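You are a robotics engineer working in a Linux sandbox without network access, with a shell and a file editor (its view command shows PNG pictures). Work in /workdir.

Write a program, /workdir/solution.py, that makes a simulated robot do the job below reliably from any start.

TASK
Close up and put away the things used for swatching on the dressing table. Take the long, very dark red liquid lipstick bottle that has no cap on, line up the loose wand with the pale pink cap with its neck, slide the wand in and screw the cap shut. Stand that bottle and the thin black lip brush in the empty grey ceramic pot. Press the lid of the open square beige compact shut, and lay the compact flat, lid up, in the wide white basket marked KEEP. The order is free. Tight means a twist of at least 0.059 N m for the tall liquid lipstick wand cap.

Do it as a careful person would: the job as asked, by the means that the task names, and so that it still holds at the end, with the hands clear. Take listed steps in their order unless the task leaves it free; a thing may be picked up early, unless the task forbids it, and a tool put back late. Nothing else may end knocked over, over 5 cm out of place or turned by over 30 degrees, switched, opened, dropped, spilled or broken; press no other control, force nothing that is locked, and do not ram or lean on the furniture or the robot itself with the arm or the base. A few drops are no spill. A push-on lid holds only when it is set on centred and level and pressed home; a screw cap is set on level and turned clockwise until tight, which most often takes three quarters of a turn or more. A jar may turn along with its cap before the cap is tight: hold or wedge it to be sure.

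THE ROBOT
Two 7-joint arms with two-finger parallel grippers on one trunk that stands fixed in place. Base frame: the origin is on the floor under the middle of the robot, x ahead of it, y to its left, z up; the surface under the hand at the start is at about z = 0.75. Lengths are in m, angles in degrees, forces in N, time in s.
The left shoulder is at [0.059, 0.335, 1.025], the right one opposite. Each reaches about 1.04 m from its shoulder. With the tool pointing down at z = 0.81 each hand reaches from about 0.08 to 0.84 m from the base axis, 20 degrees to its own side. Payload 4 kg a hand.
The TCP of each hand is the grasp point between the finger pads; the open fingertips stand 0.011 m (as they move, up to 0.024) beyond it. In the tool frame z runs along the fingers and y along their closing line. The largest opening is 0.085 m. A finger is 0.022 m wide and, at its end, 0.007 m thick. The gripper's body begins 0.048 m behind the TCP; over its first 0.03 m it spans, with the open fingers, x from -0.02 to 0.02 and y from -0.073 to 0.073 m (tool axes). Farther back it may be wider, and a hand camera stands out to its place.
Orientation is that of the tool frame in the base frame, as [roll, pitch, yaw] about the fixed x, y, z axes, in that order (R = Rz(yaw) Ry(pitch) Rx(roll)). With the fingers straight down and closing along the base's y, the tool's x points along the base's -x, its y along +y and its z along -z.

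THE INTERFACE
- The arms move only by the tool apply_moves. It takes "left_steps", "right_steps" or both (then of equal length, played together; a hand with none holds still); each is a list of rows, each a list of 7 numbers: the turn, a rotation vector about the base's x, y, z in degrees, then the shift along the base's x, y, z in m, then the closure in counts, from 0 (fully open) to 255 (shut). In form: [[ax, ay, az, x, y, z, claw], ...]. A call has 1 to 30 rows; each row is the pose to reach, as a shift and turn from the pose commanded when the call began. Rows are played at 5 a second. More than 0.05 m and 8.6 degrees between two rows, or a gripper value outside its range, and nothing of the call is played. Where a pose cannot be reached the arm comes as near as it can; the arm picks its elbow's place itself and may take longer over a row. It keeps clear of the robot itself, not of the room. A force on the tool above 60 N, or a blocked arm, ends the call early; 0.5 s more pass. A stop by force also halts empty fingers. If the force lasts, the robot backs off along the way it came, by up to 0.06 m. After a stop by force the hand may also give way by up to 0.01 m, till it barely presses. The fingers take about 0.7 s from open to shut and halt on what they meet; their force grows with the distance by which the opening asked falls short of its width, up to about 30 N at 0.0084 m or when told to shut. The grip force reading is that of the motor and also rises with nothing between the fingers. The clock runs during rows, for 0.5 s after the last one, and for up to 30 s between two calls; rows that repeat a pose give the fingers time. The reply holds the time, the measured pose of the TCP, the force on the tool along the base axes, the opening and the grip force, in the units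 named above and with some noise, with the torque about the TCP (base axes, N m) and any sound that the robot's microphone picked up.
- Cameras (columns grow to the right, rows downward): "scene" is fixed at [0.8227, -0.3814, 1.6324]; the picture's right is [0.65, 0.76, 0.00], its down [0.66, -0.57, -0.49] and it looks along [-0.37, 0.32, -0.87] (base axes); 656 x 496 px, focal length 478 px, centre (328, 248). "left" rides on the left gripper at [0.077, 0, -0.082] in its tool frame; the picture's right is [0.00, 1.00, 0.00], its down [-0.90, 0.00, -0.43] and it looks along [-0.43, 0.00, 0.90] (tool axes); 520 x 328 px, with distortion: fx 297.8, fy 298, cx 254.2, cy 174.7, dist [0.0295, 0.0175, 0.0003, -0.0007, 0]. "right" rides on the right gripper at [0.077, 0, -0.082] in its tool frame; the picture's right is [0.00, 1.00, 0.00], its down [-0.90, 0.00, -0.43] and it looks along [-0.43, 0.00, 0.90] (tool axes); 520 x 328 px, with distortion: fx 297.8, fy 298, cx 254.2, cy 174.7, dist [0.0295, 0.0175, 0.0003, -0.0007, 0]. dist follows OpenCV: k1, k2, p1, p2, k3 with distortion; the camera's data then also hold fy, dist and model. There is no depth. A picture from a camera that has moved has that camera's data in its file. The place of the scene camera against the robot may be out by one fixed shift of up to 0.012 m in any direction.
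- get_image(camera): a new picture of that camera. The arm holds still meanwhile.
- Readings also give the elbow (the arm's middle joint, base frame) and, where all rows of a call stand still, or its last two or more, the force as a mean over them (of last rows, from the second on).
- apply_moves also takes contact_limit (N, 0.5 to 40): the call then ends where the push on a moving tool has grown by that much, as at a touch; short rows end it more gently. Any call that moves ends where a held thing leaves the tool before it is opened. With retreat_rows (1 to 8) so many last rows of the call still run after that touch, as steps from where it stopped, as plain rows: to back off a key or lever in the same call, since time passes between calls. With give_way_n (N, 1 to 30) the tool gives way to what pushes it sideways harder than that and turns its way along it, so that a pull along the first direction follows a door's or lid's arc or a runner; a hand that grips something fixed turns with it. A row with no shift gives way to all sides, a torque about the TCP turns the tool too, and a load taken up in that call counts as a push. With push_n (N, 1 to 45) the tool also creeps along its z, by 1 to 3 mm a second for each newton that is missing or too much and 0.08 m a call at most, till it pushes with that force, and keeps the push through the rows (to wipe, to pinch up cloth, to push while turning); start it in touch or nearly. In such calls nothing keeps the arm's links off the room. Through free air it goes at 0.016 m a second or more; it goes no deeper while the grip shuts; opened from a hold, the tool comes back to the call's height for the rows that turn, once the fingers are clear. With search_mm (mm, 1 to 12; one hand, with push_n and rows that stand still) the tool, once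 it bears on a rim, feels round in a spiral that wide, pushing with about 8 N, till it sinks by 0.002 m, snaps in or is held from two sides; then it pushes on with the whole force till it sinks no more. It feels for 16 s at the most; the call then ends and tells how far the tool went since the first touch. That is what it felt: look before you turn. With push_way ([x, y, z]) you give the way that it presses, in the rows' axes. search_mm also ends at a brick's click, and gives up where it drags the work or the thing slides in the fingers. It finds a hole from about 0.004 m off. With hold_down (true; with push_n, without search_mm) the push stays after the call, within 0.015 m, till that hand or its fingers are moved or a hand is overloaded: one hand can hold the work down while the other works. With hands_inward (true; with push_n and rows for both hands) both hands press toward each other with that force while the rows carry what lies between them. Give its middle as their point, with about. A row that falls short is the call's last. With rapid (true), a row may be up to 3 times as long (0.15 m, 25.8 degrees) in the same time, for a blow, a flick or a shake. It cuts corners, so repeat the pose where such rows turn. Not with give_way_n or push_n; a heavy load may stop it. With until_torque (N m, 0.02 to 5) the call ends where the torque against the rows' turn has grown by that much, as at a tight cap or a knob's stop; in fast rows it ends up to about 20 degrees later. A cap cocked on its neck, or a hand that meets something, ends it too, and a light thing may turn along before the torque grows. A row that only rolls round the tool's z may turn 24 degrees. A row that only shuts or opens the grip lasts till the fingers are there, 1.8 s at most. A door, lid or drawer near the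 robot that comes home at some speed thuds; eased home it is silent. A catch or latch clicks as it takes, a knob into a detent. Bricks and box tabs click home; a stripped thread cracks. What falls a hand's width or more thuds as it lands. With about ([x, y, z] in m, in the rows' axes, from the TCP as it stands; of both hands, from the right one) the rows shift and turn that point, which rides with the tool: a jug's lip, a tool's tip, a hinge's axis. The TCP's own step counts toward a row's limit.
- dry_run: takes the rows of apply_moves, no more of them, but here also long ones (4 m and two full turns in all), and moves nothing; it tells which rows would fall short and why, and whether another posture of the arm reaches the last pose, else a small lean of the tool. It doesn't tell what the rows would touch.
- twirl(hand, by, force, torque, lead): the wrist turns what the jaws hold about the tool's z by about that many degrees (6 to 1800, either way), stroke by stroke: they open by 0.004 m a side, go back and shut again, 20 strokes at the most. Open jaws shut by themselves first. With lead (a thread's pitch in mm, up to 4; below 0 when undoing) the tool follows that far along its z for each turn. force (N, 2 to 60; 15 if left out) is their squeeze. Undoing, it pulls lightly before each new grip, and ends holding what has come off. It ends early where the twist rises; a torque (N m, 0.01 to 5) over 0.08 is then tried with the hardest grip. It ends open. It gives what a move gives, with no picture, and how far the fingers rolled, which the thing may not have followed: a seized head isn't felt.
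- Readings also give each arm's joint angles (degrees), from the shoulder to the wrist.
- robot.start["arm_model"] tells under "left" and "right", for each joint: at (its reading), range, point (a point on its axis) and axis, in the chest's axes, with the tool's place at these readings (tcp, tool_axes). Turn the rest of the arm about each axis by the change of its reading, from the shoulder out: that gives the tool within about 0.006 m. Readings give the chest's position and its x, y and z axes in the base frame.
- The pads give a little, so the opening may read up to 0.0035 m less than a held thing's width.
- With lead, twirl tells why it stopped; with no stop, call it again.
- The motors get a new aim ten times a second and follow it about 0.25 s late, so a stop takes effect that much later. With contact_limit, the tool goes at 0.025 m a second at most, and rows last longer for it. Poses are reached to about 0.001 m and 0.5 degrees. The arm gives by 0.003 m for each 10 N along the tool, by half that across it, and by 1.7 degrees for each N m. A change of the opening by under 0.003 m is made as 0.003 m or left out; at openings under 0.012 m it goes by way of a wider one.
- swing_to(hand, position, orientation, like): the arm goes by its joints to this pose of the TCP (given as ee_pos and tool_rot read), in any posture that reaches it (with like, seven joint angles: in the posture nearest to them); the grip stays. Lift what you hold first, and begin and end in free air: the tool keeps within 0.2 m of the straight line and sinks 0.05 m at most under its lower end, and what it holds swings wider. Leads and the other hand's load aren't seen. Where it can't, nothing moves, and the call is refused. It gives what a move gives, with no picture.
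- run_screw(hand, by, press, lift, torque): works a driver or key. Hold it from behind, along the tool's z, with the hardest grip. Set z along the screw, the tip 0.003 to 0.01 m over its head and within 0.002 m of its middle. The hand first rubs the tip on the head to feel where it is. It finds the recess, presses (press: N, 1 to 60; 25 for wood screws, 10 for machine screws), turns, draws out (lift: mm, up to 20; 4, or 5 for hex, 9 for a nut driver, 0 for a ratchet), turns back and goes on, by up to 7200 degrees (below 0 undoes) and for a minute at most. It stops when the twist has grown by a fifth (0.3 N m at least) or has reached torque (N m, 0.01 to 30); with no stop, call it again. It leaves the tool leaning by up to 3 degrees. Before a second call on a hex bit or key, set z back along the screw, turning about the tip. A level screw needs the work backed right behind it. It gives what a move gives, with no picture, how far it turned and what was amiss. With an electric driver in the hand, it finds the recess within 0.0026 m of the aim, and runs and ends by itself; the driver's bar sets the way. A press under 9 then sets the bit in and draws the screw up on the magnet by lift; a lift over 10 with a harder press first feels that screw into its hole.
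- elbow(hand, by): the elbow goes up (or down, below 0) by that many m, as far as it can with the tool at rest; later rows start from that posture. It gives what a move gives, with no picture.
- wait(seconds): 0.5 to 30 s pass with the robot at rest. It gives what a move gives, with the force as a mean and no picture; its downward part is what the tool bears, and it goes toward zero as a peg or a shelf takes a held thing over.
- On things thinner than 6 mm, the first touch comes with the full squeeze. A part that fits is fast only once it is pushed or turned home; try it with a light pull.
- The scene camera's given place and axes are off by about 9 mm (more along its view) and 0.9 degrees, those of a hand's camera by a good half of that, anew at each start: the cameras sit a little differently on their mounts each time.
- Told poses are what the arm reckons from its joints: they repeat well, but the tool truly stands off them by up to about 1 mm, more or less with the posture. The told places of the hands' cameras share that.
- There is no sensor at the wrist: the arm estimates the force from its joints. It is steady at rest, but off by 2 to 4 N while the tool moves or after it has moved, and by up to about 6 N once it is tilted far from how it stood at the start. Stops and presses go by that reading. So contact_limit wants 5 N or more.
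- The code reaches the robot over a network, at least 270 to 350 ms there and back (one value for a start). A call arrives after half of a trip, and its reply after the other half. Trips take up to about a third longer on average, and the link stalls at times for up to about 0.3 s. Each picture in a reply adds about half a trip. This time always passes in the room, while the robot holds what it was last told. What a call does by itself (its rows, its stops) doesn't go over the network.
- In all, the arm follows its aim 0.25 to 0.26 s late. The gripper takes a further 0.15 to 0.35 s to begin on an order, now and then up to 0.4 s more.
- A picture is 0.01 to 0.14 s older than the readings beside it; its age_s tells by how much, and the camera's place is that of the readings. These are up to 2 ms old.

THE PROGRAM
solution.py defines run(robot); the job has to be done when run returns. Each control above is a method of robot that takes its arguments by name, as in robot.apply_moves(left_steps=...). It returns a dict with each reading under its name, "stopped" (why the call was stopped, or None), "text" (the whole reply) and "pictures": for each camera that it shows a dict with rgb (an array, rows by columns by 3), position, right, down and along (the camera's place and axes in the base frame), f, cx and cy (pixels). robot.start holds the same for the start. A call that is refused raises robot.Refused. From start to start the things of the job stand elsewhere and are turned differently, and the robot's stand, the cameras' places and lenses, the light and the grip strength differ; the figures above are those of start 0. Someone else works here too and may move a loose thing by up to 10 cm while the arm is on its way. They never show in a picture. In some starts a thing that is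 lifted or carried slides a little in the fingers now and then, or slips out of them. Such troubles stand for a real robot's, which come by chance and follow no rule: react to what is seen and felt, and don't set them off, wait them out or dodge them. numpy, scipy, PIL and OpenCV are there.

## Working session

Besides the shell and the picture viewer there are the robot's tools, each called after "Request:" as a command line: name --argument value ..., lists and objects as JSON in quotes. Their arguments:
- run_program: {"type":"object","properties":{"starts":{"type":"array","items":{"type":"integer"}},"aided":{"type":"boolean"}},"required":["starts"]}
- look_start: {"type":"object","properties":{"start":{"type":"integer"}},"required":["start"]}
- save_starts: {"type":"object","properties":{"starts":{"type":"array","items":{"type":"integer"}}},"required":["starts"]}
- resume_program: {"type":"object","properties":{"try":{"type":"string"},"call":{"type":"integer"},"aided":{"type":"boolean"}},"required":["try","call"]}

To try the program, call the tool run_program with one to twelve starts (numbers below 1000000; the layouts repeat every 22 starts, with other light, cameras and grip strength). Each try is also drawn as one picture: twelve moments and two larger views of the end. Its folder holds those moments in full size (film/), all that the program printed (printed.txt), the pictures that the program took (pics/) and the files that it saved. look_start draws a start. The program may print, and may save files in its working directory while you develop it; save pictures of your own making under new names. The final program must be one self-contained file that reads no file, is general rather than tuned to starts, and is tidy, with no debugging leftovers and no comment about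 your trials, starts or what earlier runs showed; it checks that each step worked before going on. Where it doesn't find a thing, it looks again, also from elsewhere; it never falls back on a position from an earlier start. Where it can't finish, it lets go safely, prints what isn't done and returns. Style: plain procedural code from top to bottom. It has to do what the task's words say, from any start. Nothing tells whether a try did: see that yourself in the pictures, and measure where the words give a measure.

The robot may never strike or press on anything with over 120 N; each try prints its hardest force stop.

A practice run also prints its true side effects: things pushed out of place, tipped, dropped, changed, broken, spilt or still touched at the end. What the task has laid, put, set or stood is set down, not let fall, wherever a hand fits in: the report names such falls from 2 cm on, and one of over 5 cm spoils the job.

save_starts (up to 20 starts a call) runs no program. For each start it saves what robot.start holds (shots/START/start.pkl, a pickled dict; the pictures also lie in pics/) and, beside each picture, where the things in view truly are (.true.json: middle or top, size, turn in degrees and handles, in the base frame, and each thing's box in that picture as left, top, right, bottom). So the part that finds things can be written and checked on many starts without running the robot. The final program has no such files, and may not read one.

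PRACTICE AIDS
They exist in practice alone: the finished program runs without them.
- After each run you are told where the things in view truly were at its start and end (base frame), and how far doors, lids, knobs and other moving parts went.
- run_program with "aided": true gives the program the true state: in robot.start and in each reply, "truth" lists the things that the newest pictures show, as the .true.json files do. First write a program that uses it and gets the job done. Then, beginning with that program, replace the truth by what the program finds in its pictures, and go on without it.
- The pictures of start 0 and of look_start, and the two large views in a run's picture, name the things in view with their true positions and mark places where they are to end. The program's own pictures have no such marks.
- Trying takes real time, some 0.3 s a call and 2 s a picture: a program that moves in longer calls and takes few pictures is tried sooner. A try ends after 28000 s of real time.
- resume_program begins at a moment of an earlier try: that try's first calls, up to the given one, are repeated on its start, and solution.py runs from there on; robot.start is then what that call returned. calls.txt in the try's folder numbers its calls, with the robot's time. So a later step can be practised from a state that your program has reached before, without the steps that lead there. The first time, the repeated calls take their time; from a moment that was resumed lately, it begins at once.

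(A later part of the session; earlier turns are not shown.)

Request:
run_program --starts '[176,177,178,179,180,181,182,183,184,185,186]' --aided true

```text
start 176: the program ran to its end; ended at 536 s after 251 calls; force stops 0; side effects: none; picture: runs/026_start176/film.png
truly, at the start (base frame, m): lip brush middle [0.403, -0.23, 0.753], turned -90.0 degrees; brush pot top [0.732, -0.295, 0.754], turned 94.0 degrees; tall liquid lipstick middle [0.434, 0.1, 0.758], turned -90.0 degrees; blush compact lid middle [0.584, 0.017, 0.793], turned to 80.0 degrees (shut 0.0, open 135.0); blush compact middle [0.553, 0.01, 0.754], turned -78.0 degrees; keep basket top [0.698, 0.1, 0.752], turned -90.0 degrees; tall liquid lipstick wand cap middle [0.485, 0.24, 0.758], turned -90.0 degrees; keep basket middle [0.698, 0.1, 0.778], turned -90.0 degrees; brush pot middle [0.732, -0.295, 0.792], turned 94.0 degrees; round liquid lipstick wand cap middle [0.66, 0.382, 0.758], turned -139.0 degrees; round liquid lipstick middle [0.645, 0.399, 0.758], turned -139.0 degrees; cooler door middle [0.787, -0.365, 0.88], turned to 0.0 degrees (shut 0.0, open 115.0); lipstick carton flap middle [0.659, 0.498, 0.832], turned to -0.0 degrees (shut 0.0, open 170.0); lipstick carton flap middle [0.685, 0.5, 0.832], turned to -0.0 degrees (shut 0.0, open 170.0); lipstick carton middle [0.659, 0.498, 0.792], turned -86.0 degrees; swatch tile middle [0.785, 0.293, 0.753], turned 0.0 degrees
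truly, at the end (base frame, m): lip brush middle [0.716, -0.297, 0.818], turned 72.0 degrees; brush pot top [0.732, -0.295, 0.754], turned 94.0 degrees; tall liquid lipstick middle [0.728, -0.287, 0.8], turned 64.0 degrees; blush compact lid middle [0.679, 0.141, 0.764], turned to -0.0 degrees (shut 0.0, open 135.0); blush compact middle [0.679, 0.141, 0.757], turned -90.0 degrees; keep basket top [0.699, 0.1, 0.752], turned -90.0 degrees; round liquid lipstick middle [0.645, 0.399, 0.758], turned -139.0 degrees; round liquid lipstick wand cap middle [0.66, 0.382, 0.758], turned -139.0 degrees; tall liquid lipstick wand cap middle [0.728, -0.287, 0.813], turned -19.0 degrees; cooler door middle [0.787, -0.365, 0.88], turned to 0.0 degrees (shut 0.0, open 115.0); brush pot middle [0.732, -0.295, 0.792], turned 94.0 degrees
truly, parts that move: blush compact lid turns from 0 (shut) to 135 (open) degrees: 80 at the start, -0 to 80 on the way, -0 at the end; cooler door turns from 0 (shut) to 115 (open) degrees: 0 at the start, 0 to 0 on the way, 0 at the end; lipstick carton flap turns from 0 (shut) to 170 (open) degrees: -0 at the start, -0 to -0 on the way, -0 at the end; lipstick carton flap turns from 0 (shut) to 170 (open) degrees: -0 at the start, -0 to -0 on the way, -0 at the end; lipstick twist barrel turns from 0 (shut) to 360 (open) degrees: -0 at the start, -0 to -0 on the way, -0 at the end; parcel scale tare button slides from 0 (shut) to 2 (open) mm: -0 at the start, -0 to -0 on the way, -0 at the end
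Done.

start 177: the program ran to its end; ended at 517 s after 229 calls; force stops 0; side effects: none; picture: runs/026_start177/film.png
truly, at the start (base frame, m): lip brush middle [0.353, -0.23, 0.753], turned -90.0 degrees; brush pot top [0.682, -0.093, 0.754], turned 76.0 degrees; tall liquid lipstick middle [0.384, 0.1, 0.758], turned -90.0 degrees; blush compact lid middle [0.345, -0.006, 0.793], turned to 80.0 degrees (shut 0.0, open 135.0); blush compact middle [0.362, 0.02, 0.754], turned 147.0 degrees; keep basket top [0.588, 0.097, 0.752], turned -6.0 degrees; tall liquid lipstick wand cap middle [0.435, 0.24, 0.758], turned -90.0 degrees; lipstick carton flap middle [0.609, 0.498, 0.832], turned to -0.0 degrees (shut 0.0, open 170.0); round liquid lipstick middle [0.596, 0.399, 0.758], turned -139.0 degrees; round liquid lipstick wand cap middle [0.61, 0.382, 0.758], turned -139.0 degrees; brush pot middle [0.682, -0.093, 0.792], turned 76.0 degrees; lipstick carton flap middle [0.636, 0.5, 0.832], turned to -0.0 degrees (shut 0.0, open 170.0); keep basket middle [0.588, 0.097, 0.778], turned -6.0 degrees; clear-topped lipstick cap middle [0.6, 0.52, 0.803], turned -86.0 degrees; lipstick carton middle [0.609, 0.498, 0.792], turned -86.0 degrees; lipstick twist barrel middle [0.6, 0.52, 0.8], turned to -0.0 degrees (shut 0.0, open 360.0)
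truly, at the end (base frame, m): lip brush middle [0.695, -0.094, 0.817], turned 66.0 degrees; tall liquid lipstick middle [0.676, -0.082, 0.8], turned 63.0 degrees; blush compact lid middle [0.584, 0.097, 0.764], turned to -0.0 degrees (shut 0.0, open 135.0); blush compact middle [0.584, 0.097, 0.757], turned -96.0 degrees; keep basket top [0.588, 0.097, 0.752], turned -6.0 degrees; cooler door middle [0.737, -0.365, 0.88], turned to 0.0 degrees (shut 0.0, open 115.0); keep basket middle [0.588, 0.097, 0.778], turned -6.0 degrees; tall liquid lipstick wand cap middle [0.676, -0.082, 0.814], turned 0.0 degrees; brush pot middle [0.682, -0.093, 0.792], turned 76.0 degrees
truly, parts that move: blush compact lid turns from 0 (shut) to 135 (open) degrees: 80 at the start, -0 to 80 on the way, -0 at the end; lipstick carton flap turns from 0 (shut) to 170 (open) degrees: -0 at the start, -0 to -0 on the way, -0 at the end; lipstick carton flap turns from 0 (shut) to 170 (open) degrees: -0 at the start, -0 to -0 on the way, -0 at the end; lipstick twist barrel turns from 0 (shut) to 360 (open) degrees: -0 at the start, -0 to -0 on the way, -0 at the end; lipstick twist barrel turns from 0 (shut) to 360 (open) degrees: -0 at the start, -0 to -0 on the way, -0 at the end; lipstick twist barrel turns from 0 (shut) to 360 (open) degrees: -0 at the start, -0 to -0 on the way, -0 at the end; cooler door turns from 0 (shut) to 115 (open) degrees: 0 at the start, 0 to 0 on the way, 0 at the end; parcel scale tare button slides from 0 (shut) to 2 (open) mm: -0 at the start, -0 to -0 on the way, -0 at the end
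Done.

start 178: the program ran to its end; ended at 519 s after 240 calls; force stops 0; side effects: none; picture: runs/026_start178/film.png
truly, at the start (base frame, m): lip brush middle [0.453, -0.23, 0.753], turned -90.0 degrees; brush pot top [0.77, -0.283, 0.754], turned -164.0 degrees; tall liquid lipstick middle [0.484, 0.1, 0.758], turned -90.0 degrees; blush compact lid middle [0.565, -0.023, 0.793], turned to 80.0 degrees (shut 0.0, open 135.0); blush compact middle [0.566, -0.054, 0.754], turned 2.0 degrees; keep basket top [0.748, 0.1, 0.752], turned -90.0 degrees; tall liquid lipstick wand cap middle [0.535, 0.24, 0.758], turned -90.0 degrees; brush pot middle [0.77, -0.283, 0.792], turned -164.0 degrees; cooler door middle [0.837, -0.365, 0.88], turned to 0.0 degrees (shut 0.0, open 115.0); keep basket middle [0.748, 0.1, 0.778], turned -90.0 degrees
truly, at the end (base frame, m): lip brush middle [0.755, -0.284, 0.818], turned 58.0 degrees; brush pot top [0.77, -0.283, 0.754], turned -164.0 degrees; tall liquid lipstick middle [0.763, -0.275, 0.8], turned 49.0 degrees; blush compact lid middle [0.767, 0.121, 0.764], turned to -0.0 degrees (shut 0.0, open 135.0); blush compact middle [0.767, 0.121, 0.757], turned 0.0 degrees; keep basket top [0.748, 0.1, 0.752], turned -90.0 degrees; lipstick carton flap middle [0.709, 0.498, 0.832], turned to -0.0 degrees (shut 0.0, open 170.0); round liquid lipstick middle [0.696, 0.399, 0.758], turned -139.0 degrees; clear-topped lipstick cap middle [0.7, 0.52, 0.803], turned -86.0 degrees; lipstick carton middle [0.709, 0.498, 0.792], turned -86.0 degrees; lipstick carton flap middle [0.736, 0.5, 0.832], turned to -0.0 degrees (shut 0.0, open 170.0); clear-topped lipstick cap middle [0.696, 0.561, 0.803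], turned -86.0 degrees; round liquid lipstick wand cap middle [0.71, 0.382, 0.758], turned -139.0 degrees; tall liquid lipstick wand cap middle [0.763, -0.275, 0.813], turned -41.0 degrees; clear-topped lipstick cap middle [0.72, 0.541, 0.803], turned -90.0 degrees; lipstick carton middle [0.736, 0.5, 0.792], turned -86.0 degrees
truly, parts that move: blush compact lid turns from 0 (shut) to 135 (open) degrees: 80 at the start, -0 to 80 on the way, -0 at the end; cooler door turns from 0 (shut) to 115 (open) degrees: 0 at the start, 0 to 0 on the way, 0 at the end; lipstick carton flap turns from 0 (shut) to 170 (open) degrees: -0 at the start, -0 to -0 on the way, -0 at the end; lipstick twist barrel turns from 0 (shut) to 360 (open) degrees: -0 at the start, -0 to -0 on the way, -0 at the end; lipstick carton flap turns from 0 (shut) to 170 (open) degrees: -0 at the start, -0 to -0 on the way, -0 at the end; lipstick twist barrel turns from 0 (shut) to 360 (open) degrees: -0 at the start, -0 to -0 on the way, -0 at the end; parcel scale tare button slides from 0 (shut) to 2 (open) mm: -0 at the start, -0 to -0 on the way, -0 at the end; lipstick carton flap turns from 0 (shut) to 170 (open) degrees: -0 at the start, -0 to -0 on the way, -0 at the end
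Done.

start 179: the program ran to its end; ended at 511 s after 239 calls; force stops 0; side effects: none; picture: runs/026_start179/film.png
truly, at the start (base frame, m): lip brush middle [0.403, -0.28, 0.753], turned -90.0 degrees; brush pot top [0.618, -0.145, 0.754], turned 164.0 degrees; tall liquid lipstick middle [0.434, 0.05, 0.758], turned -90.0 degrees; blush compact lid middle [0.452, -0.03, 0.793], turned to 80.0 degrees (shut 0.0, open 135.0); blush compact middle [0.441, -0.059, 0.754], turned -20.0 degrees; keep basket top [0.658, 0.045, 0.752], turned 85.0 degrees; tall liquid lipstick wand cap middle [0.485, 0.19, 0.758], turned -90.0 degrees; cooler door middle [0.787, -0.415, 0.88], turned to 0.0 degrees (shut 0.0, open 115.0); brush pot middle [0.618, -0.145, 0.792], turned 164.0 degrees; keep basket middle [0.658, 0.045, 0.778], turned 85.0 degrees; round liquid lipstick wand cap middle [0.66, 0.332, 0.758], turned -139.0 degrees; round liquid lipstick middle [0.646, 0.349, 0.758], turned -139.0 degrees; lipstick carton flap middle [0.659, 0.448, 0.832], turned to -0.0 degrees (shut 0.0, open 170.0); lipstick carton flap middle [0.686, 0.45, 0.832], turned to -0.0 degrees (shut 0.0, open 170.0); lipstick carton middle [0.659, 0.448, 0.792], turned -86.0 degrees; clear-topped lipstick cap middle [0.65, 0.47, 0.803], turned -86.0 degrees
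truly, at the end (base frame, m): lip brush middle [0.63, -0.137, 0.817], turned -123.0 degrees; brush pot top [0.617, -0.143, 0.754], turned 162.0 degrees; tall liquid lipstick middle [0.612, -0.136, 0.8], turned 63.0 degrees; blush compact lid middle [0.638, 0.088, 0.764], turned to -0.0 degrees (shut 0.0, open 135.0); blush compact middle [0.638, 0.088, 0.757], turned 85.0 degrees; keep basket top [0.658, 0.045, 0.752], turned 85.0 degrees; lipstick carton flap middle [0.659, 0.448, 0.832], turned to -0.0 degrees (shut 0.0, open 170.0); clear-topped lipstick cap middle [0.65, 0.47, 0.803], turned -86.0 degrees; clear-topped lipstick cap middle [0.649, 0.489, 0.803], turned -86.0 degrees; lipstick carton flap middle [0.686, 0.45, 0.832], turned to -0.0 degrees (shut 0.0, open 170.0); lipstick carton middle [0.659, 0.448, 0.792], turned -86.0 degrees; clear-topped lipstick cap middle [0.646, 0.511, 0.803], turned -86.0 degrees; round liquid lipstick middle [0.646, 0.349, 0.758], turned -139.0 degrees; lipstick carton middle [0.686, 0.45, 0.792], turned -86.0 degrees; tall liquid lipstick wand cap middle [0.612, -0.136, 0.813], turned -16.0 degrees; round liquid lipstick wand cap middle [0.66, 0.332, 0.758], turned -139.0 degrees
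truly, parts that move: blush compact lid turns from 0 (shut) to 135 (open) degrees: 80 at the start, -0 to 80 on the way, -0 at the end; cooler door turns from 0 (shut) to 115 (open) degrees: 0 at the start, 0 to 0 on the way, 0 at the end; lipstick carton flap turns from 0 (shut) to 170 (open) degrees: -0 at the start, -0 to -0 on the way, -0 at the end; lipstick carton flap turns from 0 (shut) to 170 (open) degrees: -0 at the start, -0 to -0 on the way, -0 at the end; lipstick twist barrel turns from 0 (shut) to 360 (open) degrees: -0 at the start, -0 to -0 on the way, -0 at the end; lipstick twist barrel turns from 0 (shut) to 360 (open) degrees: -0 at the start, -0 to -0 on the way, -0 at the end; make-up remover spray trigger turns from 0 (shut) to 20 (open) degrees: -0 at the start, -0 to -0 on the way, -0 at the end; lipstick carton flap turns from 0 (shut) to 170 (open) degrees: -0 at the start, -0 to -0 on the way, -0 at the end
Done.

start 180: the program ran to its end; ended at 513 s after 228 calls; force stops 0; side effects: none; picture: runs/026_start180/film.png
truly, at the start (base frame, m): lip brush middle [0.453, -0.18, 0.753], turned -90.0 degrees; brush pot top [0.798, -0.109, 0.754], turned 162.0 degrees; tall liquid lipstick middle [0.484, 0.15, 0.758], turned -90.0 degrees; blush compact lid middle [0.507, -0.034, 0.793], turned to 80.0 degrees (shut 0.0, open 135.0); blush compact middle [0.502, -0.065, 0.754], turned -9.0 degrees; keep basket top [0.695, 0.093, 0.752], turned -98.0 degrees; tall liquid lipstick wand cap middle [0.535, 0.29, 0.758], turned -90.0 degrees; cooler door middle [0.837, -0.315, 0.88], turned to 0.0 degrees (shut 0.0, open 115.0); brush pot middle [0.798, -0.109, 0.792], turned 162.0 degrees; keep basket middle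 [0.695, 0.093, 0.778], turned -98.0 degrees
truly, at the end (base frame, m): lip brush middle [0.782, -0.112, 0.818], turned 58.0 degrees; tall liquid lipstick middle [0.793, -0.1, 0.8], turned 61.0 degrees; blush compact lid middle [0.679, 0.139, 0.764], turned to -0.0 degrees (shut 0.0, open 135.0); blush compact middle [0.679, 0.139, 0.757], turned 82.0 degrees; keep basket top [0.695, 0.093, 0.752], turned -98.0 degrees; round liquid lipstick middle [0.696, 0.449, 0.758], turned -139.0 degrees; round liquid lipstick wand cap middle [0.71, 0.432, 0.758], turned -139.0 degrees; lipstick carton middle [0.709, 0.548, 0.792], turned -86.0 degrees; lipstick carton middle [0.736, 0.55, 0.792], turned -86.0 degrees; cooler door middle [0.837, -0.315, 0.88], turned to 0.0 degrees (shut 0.0, open 115.0)
truly, parts that move: blush compact lid turns from 0 (shut) to 135 (open) degrees: 80 at the start, -0 to 80 on the way, -0 at the end; cooler door turns from 0 (shut) to 115 (open) degrees: 0 at the start, 0 to 0 on the way, 0 at the end; lipstick carton flap turns from 0 (shut) to 170 (open) degrees: -0 at the start, -0 to -0 on the way, -0 at the end; lipstick carton flap turns from 0 (shut) to 170 (open) degrees: -0 at the start, -0 to -0 on the way, -0 at the end; parcel scale tare button slides from 0 (shut) to 2 (open) mm: -0 at the start, -0 to -0 on the way, -0 at the end
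Done.

start 181: the program ran to its end; ended at 475 s after 211 calls; force stops 0; side effects: none; picture: runs/026_start181/film.png
truly, at the start (base frame, m): lip brush middle [0.453, -0.28, 0.753], turned -90.0 degrees; brush pot top [0.788, -0.206, 0.754], turned -114.0 degrees; tall liquid lipstick middle [0.484, 0.05, 0.758], turned -90.0 degrees; blush compact lid middle [0.579, -0.229, 0.793], turned to 80.0 degrees (shut 0.0, open 135.0); blush compact middle [0.595, -0.202, 0.754], turned 149.0 degrees; keep basket top [0.695, -0.024, 0.752], turned -12.0 degrees; tall liquid lipstick wand cap middle [0.535, 0.19, 0.758], turned -90.0 degrees; cooler door middle [0.837, -0.415, 0.88], turned to 0.0 degrees (shut 0.0, open 115.0); brush pot middle [0.788, -0.206, 0.792], turned -114.0 degrees; keep basket middle [0.695, -0.024, 0.778], turned -12.0 degrees
truly, at the end (base frame, m): lip brush middle [0.801, -0.205, 0.817], turned 71.0 degrees; tall liquid lipstick middle [0.783, -0.196, 0.801], turned 78.0 degrees; blush compact lid middle [0.673, -0.018, 0.764], turned to -0.0 degrees (shut 0.0, open 135.0); blush compact middle [0.673, -0.018, 0.757], turned 78.0 degrees; keep basket top [0.696, -0.024, 0.752], turned -12.0 degrees; cooler door middle [0.837, -0.415, 0.88], turned to 0.0 degrees (shut 0.0, open 115.0); tall liquid lipstick wand cap middle [0.783, -0.194, 0.814], turned -8.0 degrees
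truly, parts that move: blush compact lid turns from 0 (shut) to 135 (open) degrees: 80 at the start, -0 to 80 on the way, -0 at the end; cooler door turns from 0 (shut) to 115 (open) degrees: 0 at the start, 0 to 0 on the way, 0 at the end; lipstick carton flap turns from 0 (shut) to 170 (open) degrees: -0 at the start, -0 to -0 on the way, -0 at the end; lipstick twist barrel turns from 0 (shut) to 360 (open) degrees: -0 at the start, -0 to -0 on the way, -0 at the end; lipstick twist barrel turns from 0 (shut) to 360 (open) degrees: -0 at the start, -0 to -0 on the way, -0 at the end; lipstick carton flap turns from 0 (shut) to 170 (open) degrees: -0 at the start, -0 to -0 on the way, -0 at the end; lipstick twist barrel turns from 0 (shut) to 360 (open) degrees: -0 at the start, -0 to -0 on the way, -0 at the end; parcel scale tare button slides from 0 (shut) to 2 (open) mm: -0 at the start, -0 to -0 on the way, -0 at the end
Done.

start 182: the program ran to its end; ended at 469 s after 211 calls; force stops 0; side effects: none; picture: runs/026_start182/film.png
truly, at the start (base frame, m): lip brush middle [0.453, -0.28, 0.753], turned -90.0 degrees; brush pot top [0.737, -0.309, 0.754], turned 148.0 degrees; tall liquid lipstick middle [0.484, 0.05, 0.758], turned -90.0 degrees; blush compact lid middle [0.507, -0.126, 0.793], turned to 80.0 degrees (shut 0.0, open 135.0); blush compact middle [0.478, -0.115, 0.754], turned -111.0 degrees; keep basket top [0.663, 0.018, 0.752], turned 83.0 degrees; tall liquid lipstick wand cap middle [0.535, 0.19, 0.758], turned -90.0 degrees; brush pot middle [0.737, -0.309, 0.792], turned 148.0 degrees; keep basket middle [0.663, 0.018, 0.778], turned 83.0 degrees; cooler door middle [0.837, -0.415, 0.88], turned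 to 0.0 degrees (shut 0.0, open 115.0); round liquid lipstick middle [0.696, 0.349, 0.758], turned -139.0 degrees; round liquid lipstick wand cap middle [0.71, 0.332, 0.758], turned -139.0 degrees
truly, at the end (base frame, m): lip brush middle [0.714, -0.305, 0.824], turned 61.0 degrees; brush pot top [0.736, -0.308, 0.754], turned 145.0 degrees; tall liquid lipstick middle [0.732, -0.298, 0.8], turned 61.0 degrees; blush compact lid middle [0.648, 0.063, 0.764], turned to -0.0 degrees (shut 0.0, open 135.0); blush compact middle [0.648, 0.063, 0.757], turned -7.0 degrees; keep basket top [0.664, 0.018, 0.752], turned 83.0 degrees; lipstick carton flap middle [0.709, 0.448, 0.832], turned to -0.0 degrees (shut 0.0, open 170.0); clear-topped lipstick cap middle [0.7, 0.47, 0.803], turned -86.0 degrees; clear-topped lipstick cap middle [0.699, 0.489, 0.803], turned -86.0 degrees; tall liquid lipstick wand cap middle [0.732, -0.298, 0.813], turned -21.0 degrees; clear-topped lipstick cap middle [0.696, 0.511, 0.803], turned -86.0 degrees; lipstick carton middle [0.709, 0.448, 0.792], turned -86.0 degrees; lipstick carton flap middle [0.736, 0.45, 0.832], turned to -0.0 degrees (shut 0.0, open 170.0); round liquid lipstick middle [0.696, 0.349, 0.758], turned -139.0 degrees; give away basket middle [0.53, 0.65, 0.778], turned -90.0 degrees; clear-topped lipstick cap middle [0.72, 0.491, 0.803], turned -90.0 degrees
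truly, parts that move: blush compact lid turns from 0 (shut) to 135 (open) degrees: 80 at the start, -0 to 80 on the way, -0 at the end; cooler door turns from 0 (shut) to 115 (open) degrees: 0 at the start, 0 to 0 on the way, 0 at the end; lipstick carton flap turns from 0 (shut) to 170 (open) degrees: -0 at the start, -0 to -0 on the way, -0 at the end; lipstick twist barrel turns from 0 (shut) to 360 (open) degrees: -0 at the start, -0 to -0 on the way, -0 at the end; lipstick twist barrel turns from 0 (shut) to 360 (open) degrees: -0 at the start, -0 to -0 on the way, -0 at the end; lipstick carton flap turns from 0 (shut) to 170 (open) degrees: -0 at the start, -0 to -0 on the way, -0 at the end; lipstick twist barrel turns from 0 (shut) to 360 (open) degrees: -0 at the start, -0 to -0 on the way, -0 at the end; parcel scale tare button slides from 0 (shut) to 2 (open) mm: -0 at the start, -0 to -0 on the way, -0 at the end
Done.

start 183: the program ran to its end; ended at 501 s after 226 calls; force stops 0; side effects: none; picture: runs/026_start183/film.png
truly, at the start (base frame, m): lip brush middle [0.453, -0.23, 0.753], turned -90.0 degrees; brush pot top [0.698, -0.107, 0.754], turned 155.0 degrees; tall liquid lipstick middle [0.484, 0.1, 0.758], turned -90.0 degrees; blush compact lid middle [0.538, -0.011, 0.793], turned to 80.0 degrees (shut 0.0, open 135.0); blush compact middle [0.528, -0.04, 0.754], turned -20.0 degrees; keep basket top [0.748, 0.1, 0.752], turned -90.0 degrees; tall liquid lipstick wand cap middle [0.535, 0.24, 0.758], turned -90.0 degrees; keep basket middle [0.748, 0.1, 0.778], turned -90.0 degrees; brush pot middle [0.698, -0.107, 0.792], turned 155.0 degrees; round liquid lipstick wand cap middle [0.71, 0.382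, 0.758], turned -139.0 degrees; round liquid lipstick middle [0.696, 0.399, 0.758], turned -139.0 degrees; cooler door middle [0.837, -0.365, 0.88], turned to 0.0 degrees (shut 0.0, open 115.0); lipstick carton flap middle [0.709, 0.498, 0.832], turned to -0.0 degrees (shut 0.0, open 170.0); swatch tile middle [0.835, 0.293, 0.753], turned 0.0 degrees; lipstick carton flap middle [0.736, 0.5, 0.832], turned to -0.0 degrees (shut 0.0, open 170.0); lipstick carton middle [0.709, 0.498, 0.792], turned -86.0 degrees
truly, at the end (base frame, m): lip brush middle [0.71, -0.115, 0.817], turned 59.0 degrees; tall liquid lipstick middle [0.693, -0.1, 0.8], turned 66.0 degrees; blush compact lid middle [0.767, 0.142, 0.764], turned to -0.0 degrees (shut 0.0, open 135.0); blush compact middle [0.767, 0.142, 0.757], turned 0.0 degrees; keep basket top [0.748, 0.1, 0.752], turned -90.0 degrees; lipstick carton flap middle [0.709, 0.498, 0.832], turned to -0.0 degrees (shut 0.0, open 170.0); round liquid lipstick middle [0.696, 0.399, 0.758], turned -139.0 degrees; clear-topped lipstick cap middle [0.7, 0.52, 0.803], turned -86.0 degrees; clear-topped lipstick cap middle [0.699, 0.539, 0.803], turned -86.0 degrees; lipstick carton middle [0.709, 0.498, 0.792], turned -86.0 degrees; lipstick carton flap middle [0.736, 0.5, 0.832], turned to -0.0 degrees (shut 0.0, open 170.0); clear-topped lipstick cap middle [0.696, 0.561, 0.803], turned -86.0 degrees; round liquid lipstick wand cap middle [0.71, 0.382, 0.758], turned -139.0 degrees; clear-topped lipstick cap middle [0.72, 0.541, 0.803], turned -90.0 degrees; lipstick carton middle [0.736, 0.5, 0.792], turned -86.0 degrees; clear-topped lipstick cap middle [0.718, 0.559, 0.803], turned -91.0 degrees
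truly, parts that move: blush compact lid turns from 0 (shut) to 135 (open) degrees: 80 at the start, -0 to 80 on the way, -0 at the end; cooler door turns from 0 (shut) to 115 (open) degrees: 0 at the start, 0 to 0 on the way, 0 at the end; lipstick carton flap turns from 0 (shut) to 170 (open) degrees: -0 at the start, -0 to -0 on the way, -0 at the end; lipstick carton flap turns from 0 (shut) to 170 (open) degrees: -0 at the start, -0 to -0 on the way, -0 at the end; parcel scale tare button slides from 0 (shut) to 2 (open) mm: -0 at the start, -0 to -0 on the way, -0 at the end; lipstick carton flap turns from 0 (shut) to 170 (open) degrees: -0 at the start, -0 to -0 on the way, -0 at the end
Done.

start 184: the program ran to its end; ended at 601 s after 262 calls; force stops 0; side effects: none; picture: runs/026_start184/film.png
truly, at the start (base frame, m): lip brush middle [0.353, -0.18, 0.753], turned -90.0 degrees; brush pot top [0.7, -0.098, 0.754], turned -92.0 degrees; tall liquid lipstick middle [0.384, 0.15, 0.758], turned -90.0 degrees; blush compact lid middle [0.478, -0.177, 0.793], turned to 80.0 degrees (shut 0.0, open 135.0); blush compact middle [0.474, -0.208, 0.754], turned -7.0 degrees; keep basket top [0.601, 0.103, 0.752], turned 112.0 degrees; cooler door middle [0.737, -0.315, 0.88], turned to 0.0 degrees (shut 0.0, open 115.0); keep basket middle [0.601, 0.103, 0.778], turned 112.0 degrees; tall liquid lipstick wand cap middle [0.435, 0.29, 0.758], turned -90.0 degrees; brush pot middle [0.7, -0.098, 0.792], turned -92.0 degrees; cosmetics cooler middle [0.855, -0.315, 0.875], turned -90.0 degrees; desk calendar middle [0.82, -0.155, 0.785], turned -90.0 degrees; right unit top drawer middle [0.555, -0.24, 0.612], slid to 0.0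 (shut 0.0, open 0.4); round liquid lipstick wand cap middle [0.61, 0.432, 0.758], turned -139.0 degrees; lip mask pot middle [0.389, -0.23, 0.603], turned -90.0 degrees
truly, at the end (base frame, m): lip brush middle [0.712, -0.095, 0.817], turned 36.0 degrees; brush pot top [0.699, -0.097, 0.754], turned -95.0 degrees; tall liquid lipstick middle [0.696, -0.087, 0.8], turned 39.0 degrees; blush compact lid middle [0.598, 0.102, 0.764], turned to -0.0 degrees (shut 0.0, open 135.0); keep basket top [0.601, 0.103, 0.752], turned 112.0 degrees; lipstick carton flap middle [0.609, 0.548, 0.832], turned to -0.0 degrees (shut 0.0, open 170.0); round liquid lipstick middle [0.595, 0.449, 0.758], turned -139.0 degrees; round liquid lipstick wand cap middle [0.61, 0.432, 0.758], turned -139.0 degrees; lipstick carton flap middle [0.635, 0.55, 0.832], turned to -0.0 degrees (shut 0.0, open 170.0); clear-topped lipstick cap middle [0.599, 0.57, 0.803], turned -86.0 degrees; lipstick carton middle [0.609, 0.548, 0.792], turned -86.0 degrees; clear-topped lipstick cap middle [0.599, 0.589, 0.803], turned -86.0 degrees; lipstick carton middle [0.635, 0.55, 0.792], turned -86.0 degrees; cooler door middle [0.737, -0.315, 0.88], turned to 0.0 degrees (shut 0.0, open 115.0); clear-topped lipstick cap middle [0.596, 0.611, 0.803], turned -86.0 degrees; clear-topped lipstick cap middle [0.64, 0.594, 0.803], turned -86.0 degrees
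truly, parts that move: blush compact lid turns from 0 (shut) to 135 (open) degrees: 80 at the start, -0 to 80 on the way, -0 at the end; cooler door turns from 0 (shut) to 115 (open) degrees: 0 at the start, 0 to 0 on the way, 0 at the end; right unit top drawer slides from 0 (shut) to 400 (open) mm: 0 at the start, 0 to 0 on the way, 0 at the end; lipstick carton flap turns from 0 (shut) to 170 (open) degrees: -0 at the start, -0 to -0 on the way, -0 at the end; lipstick carton flap turns from 0 (shut) to 170 (open) degrees: -0 at the start, -0 to -0 on the way, -0 at the end; make-up remover spray trigger turns from 0 (shut) to 20 (open) degrees: -0 at the start, -0 to -0 on the way, -0 at the end; parcel scale tare button slides from 0 (shut) to 2 (open) mm: -0 at the start, -0 to -0 on the way, -0 at the end; lipstick carton flap turns from 0 (shut) to 170 (open) degrees: -0 at the start, -0 to -0 on the way, -0 at the end
Done.

start 185: the program ran to its end; ended at 562 s after 249 calls; force stops 0; side effects: none; picture: runs/026_start185/film.png
truly, at the start (base frame, m): lip brush middle [0.353, -0.23, 0.753], turned -90.0 degrees; brush pot top [0.598, -0.114, 0.754], turned -7.0 degrees; tall liquid lipstick middle [0.384, 0.1, 0.758], turned -90.0 degrees; blush compact lid middle [0.369, -0.034, 0.793], turned to 80.0 degrees (shut 0.0, open 135.0); blush compact middle [0.341, -0.02, 0.754], turned -117.0 degrees; keep basket top [0.648, 0.1, 0.752], turned -90.0 degrees; brush pot middle [0.598, -0.114, 0.792], turned -7.0 degrees; tall liquid lipstick wand cap middle [0.435, 0.24, 0.758], turned -90.0 degrees; cooler door middle [0.737, -0.365, 0.88], turned to 0.0 degrees (shut 0.0, open 115.0); keep basket middle [0.648, 0.1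, 0.778], turned -90.0 degrees; round liquid lipstick wand cap middle [0.61, 0.382, 0.758], turned -139.0 degrees; round liquid lipstick middle [0.596, 0.399, 0.758], turned -139.0 degrees; lipstick carton flap middle [0.609, 0.498, 0.832], turned to -0.0 degrees (shut 0.0, open 170.0); parcel scale tare button middle [0.779, -0.08, 0.769], slid to -0.0 (shut 0.0, open 0.002); lipstick carton flap middle [0.636, 0.5, 0.832], turned to -0.0 degrees (shut 0.0, open 170.0); desk calendar middle [0.82, -0.205, 0.785], turned -90.0 degrees
truly, at the end (base frame, m): lip brush middle [0.611, -0.115, 0.817], turned 77.0 degrees; brush pot top [0.597, -0.113, 0.754], turned -8.0 degrees; blush compact lid middle [0.644, 0.1, 0.764], turned to -0.0 degrees (shut 0.0, open 135.0); blush compact middle [0.644, 0.1, 0.757], turned -90.0 degrees; keep basket top [0.648, 0.1, 0.752], turned -90.0 degrees; cooler door middle [0.737, -0.365, 0.88], turned to 0.0 degrees (shut 0.0, open 115.0); lip stain basket middle [0.615, 0.6, 0.778], turned -86.0 degrees; square lip stain wand cap middle [0.637, 0.64, 0.8], turned -174.0 degrees; round lip stain wand cap middle [0.599, 0.631, 0.801], turned 6.0 degrees; brush pot middle [0.597, -0.113, 0.792], turned -8.0 degrees; give away basket middle [0.43, 0.7, 0.778], turned -90.0 degrees; patterned lip stain wand cap middle [0.614, 0.632, 0.797], turned 7.0 degrees; square lip stain middle [0.59, 0.671, 0.786], turned -176.0 degrees; swatch tile middle [0.735, 0.293, 0.753], turned 0.0 degrees; square lip stain middle [0.634, 0.666, 0.8], turned -174.0 degrees; square lip stain wand cap middle [0.635, 0.655, 0.782], turned 4.0 degrees
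truly, parts that move: blush compact lid turns from 0 (shut) to 135 (open) degrees: 80 at the start, -0 to 80 on the way, -0 at the end; cooler door turns from 0 (shut) to 115 (open) degrees: 0 at the start, 0 to 0 on the way, 0 at the end; lipstick carton flap turns from 0 (shut) to 170 (open) degrees: -0 at the start, -0 to -0 on the way, -0 at the end; parcel scale tare button slides from 0 (shut) to 2 (open) mm: -0 at the start, -0 to -0 on the way, -0 at the end; lipstick carton flap turns from 0 (shut) to 170 (open) degrees: -0 at the start, -0 to -0 on the way, -0 at the end; lipstick twist barrel turns from 0 (shut) to 360 (open) degrees: -0 at the start, -0 to -0 on the way, -0 at the end; lipstick twist barrel turns from 0 (shut) to 360 (open) degrees: -0 at the start, -0 to -0 on the way, -0 at the end; make-up remover spray trigger turns from 0 (shut) to 20 (open) degrees: -0 at the start, -0 to -0 on the way, -0 at the end
Done.

start 186: the program ran to its end; ended at 528 s after 231 calls; force stops 0; side effects: none; picture: runs/026_start186/film.png
truly, at the start (base frame, m): lip brush middle [0.403, -0.23, 0.753], turned -90.0 degrees; brush pot top [0.689, -0.26, 0.754], turned -101.0 degrees; tall liquid lipstick middle [0.434, 0.1, 0.758], turned -90.0 degrees; blush compact lid middle [0.408, -0.059, 0.793], turned to 80.0 degrees (shut 0.0, open 135.0); blush compact middle [0.388, -0.083, 0.754], turned -39.0 degrees; keep basket top [0.643, 0.119, 0.752], turned -178.0 degrees; keep basket middle [0.643, 0.119, 0.778], turned -178.0 degrees; tall liquid lipstick wand cap middle [0.485, 0.24, 0.758], turned -90.0 degrees; brush pot middle [0.689, -0.26, 0.792], turned -101.0 degrees; cooler door middle [0.787, -0.365, 0.88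], turned to 0.0 degrees (shut 0.0, open 115.0); round liquid lipstick wand cap middle [0.66, 0.382, 0.758], turned -139.0 degrees; round liquid lipstick middle [0.646, 0.399, 0.758], turned -139.0 degrees; swatch tile middle [0.785, 0.293, 0.753], turned 0.0 degrees; parcel scale tare button middle [0.829, -0.08, 0.769], slid to -0.0 (shut 0.0, open 0.002)
truly, at the end (base frame, m): lip brush middle [0.674, -0.258, 0.817], turned 52.0 degrees; brush pot top [0.689, -0.26, 0.754], turned -102.0 degrees; tall liquid lipstick middle [0.685, -0.251, 0.8], turned 42.0 degrees; blush compact lid middle [0.637, 0.116, 0.764], turned to -0.0 degrees (shut 0.0, open 135.0); blush compact middle [0.637, 0.116, 0.757], turned 2.0 degrees; keep basket top [0.643, 0.119, 0.752], turned -178.0 degrees; round liquid lipstick middle [0.646, 0.399, 0.758], turned -139.0 degrees; tall liquid lipstick wand cap middle [0.685, -0.251, 0.813], turned -17.0 degrees; lipstick carton middle [0.659, 0.498, 0.792], turned -86.0 degrees; round liquid lipstick wand cap middle [0.66, 0.382, 0.758], turned -139.0 degrees; lipstick carton middle [0.686, 0.5, 0.792], turned -86.0 degrees; brush pot middle [0.689, -0.26, 0.792], turned -102.0 degrees; cooler door middle [0.787, -0.365, 0.88], turned to 0.0 degrees (shut 0.0, open 115.0); give away basket middle [0.48, 0.7, 0.778], turned -90.0 degrees; lip stain basket middle [0.665, 0.6, 0.778], turned -86.0 degrees; keep basket middle [0.643, 0.119, 0.778], turned -178.0 degrees
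truly, parts that move: blush compact lid turns from 0 (shut) to 135 (open) degrees: 80 at the start, -0 to 80 on the way, -0 at the end; cooler door turns from 0 (shut) to 115 (open) degrees: 0 at the start, 0 to 0 on the way, 0 at the end; parcel scale tare button slides from 0 (shut) to 2 (open) mm: -0 at the start, -0 to -0 on the way, -0 at the end; right unit top drawer slides from 0 (shut) to 400 (open) mm: 0 at the start, 0 to 0 on the way, 0 at the end; right unit second drawer slides from 0 (shut) to 400 (open) mm: 0 at the start, 0 to 0 on the way, 0 at the end
Done.
```

```bash
cd /workdir && cat build.sh && wc -l src/*.py && ls runs | tail -20 && grep -c "left the tool" runs/026*/log.txt
```

```text
#!/bin/bash
# ./build.sh -> with harness; ./build.sh final -> clean
cd /workdir/src
if [ "$1" = final ]; then cat a_motion.py b_camera.py c_models.py d_task.py > ../solution.py; else cat a_motion.py b_camera.py c_models.py d_task.py $1 z_harness.py > ../solution.py; fi
python3 -c "
import runpy; runpy.run_path('/workdir/solution.py')"
  338 src/a_motion.py
  150 src/b_camera.py
  232 src/c_models.py
  677 src/d_task.py
  119 src/e_collect.py
   65 src/e_collect2.py
    8 src/e_flip.py
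   30 src/e_inject.py
   27 src/e_upright.py
   10 src/e_wait.py
   79 src/z_harness.py
 1735 total
024_start160
025_start155
025_start159
025_start164
025_start166
025_start167
025_start173
025_start174
025_start175
026_start176
026_start177
026_start178
026_start179
026_start180
026_start181
026_start182
026_start183
026_start184
026_start185
026_start186
runs/026_start176/log.txt:0
runs/026_start177/log.txt:0
runs/026_start178/log.txt:0
runs/026_start179/log.txt:0
runs/026_start180/log.txt:0
runs/026_start181/log.txt:0
runs/026_start182/log.txt:0
runs/026_start183/log.txt:0
runs/026_start184/log.txt:1
runs/026_start185/log.txt:0
runs/026_start186/log.txt:0
```

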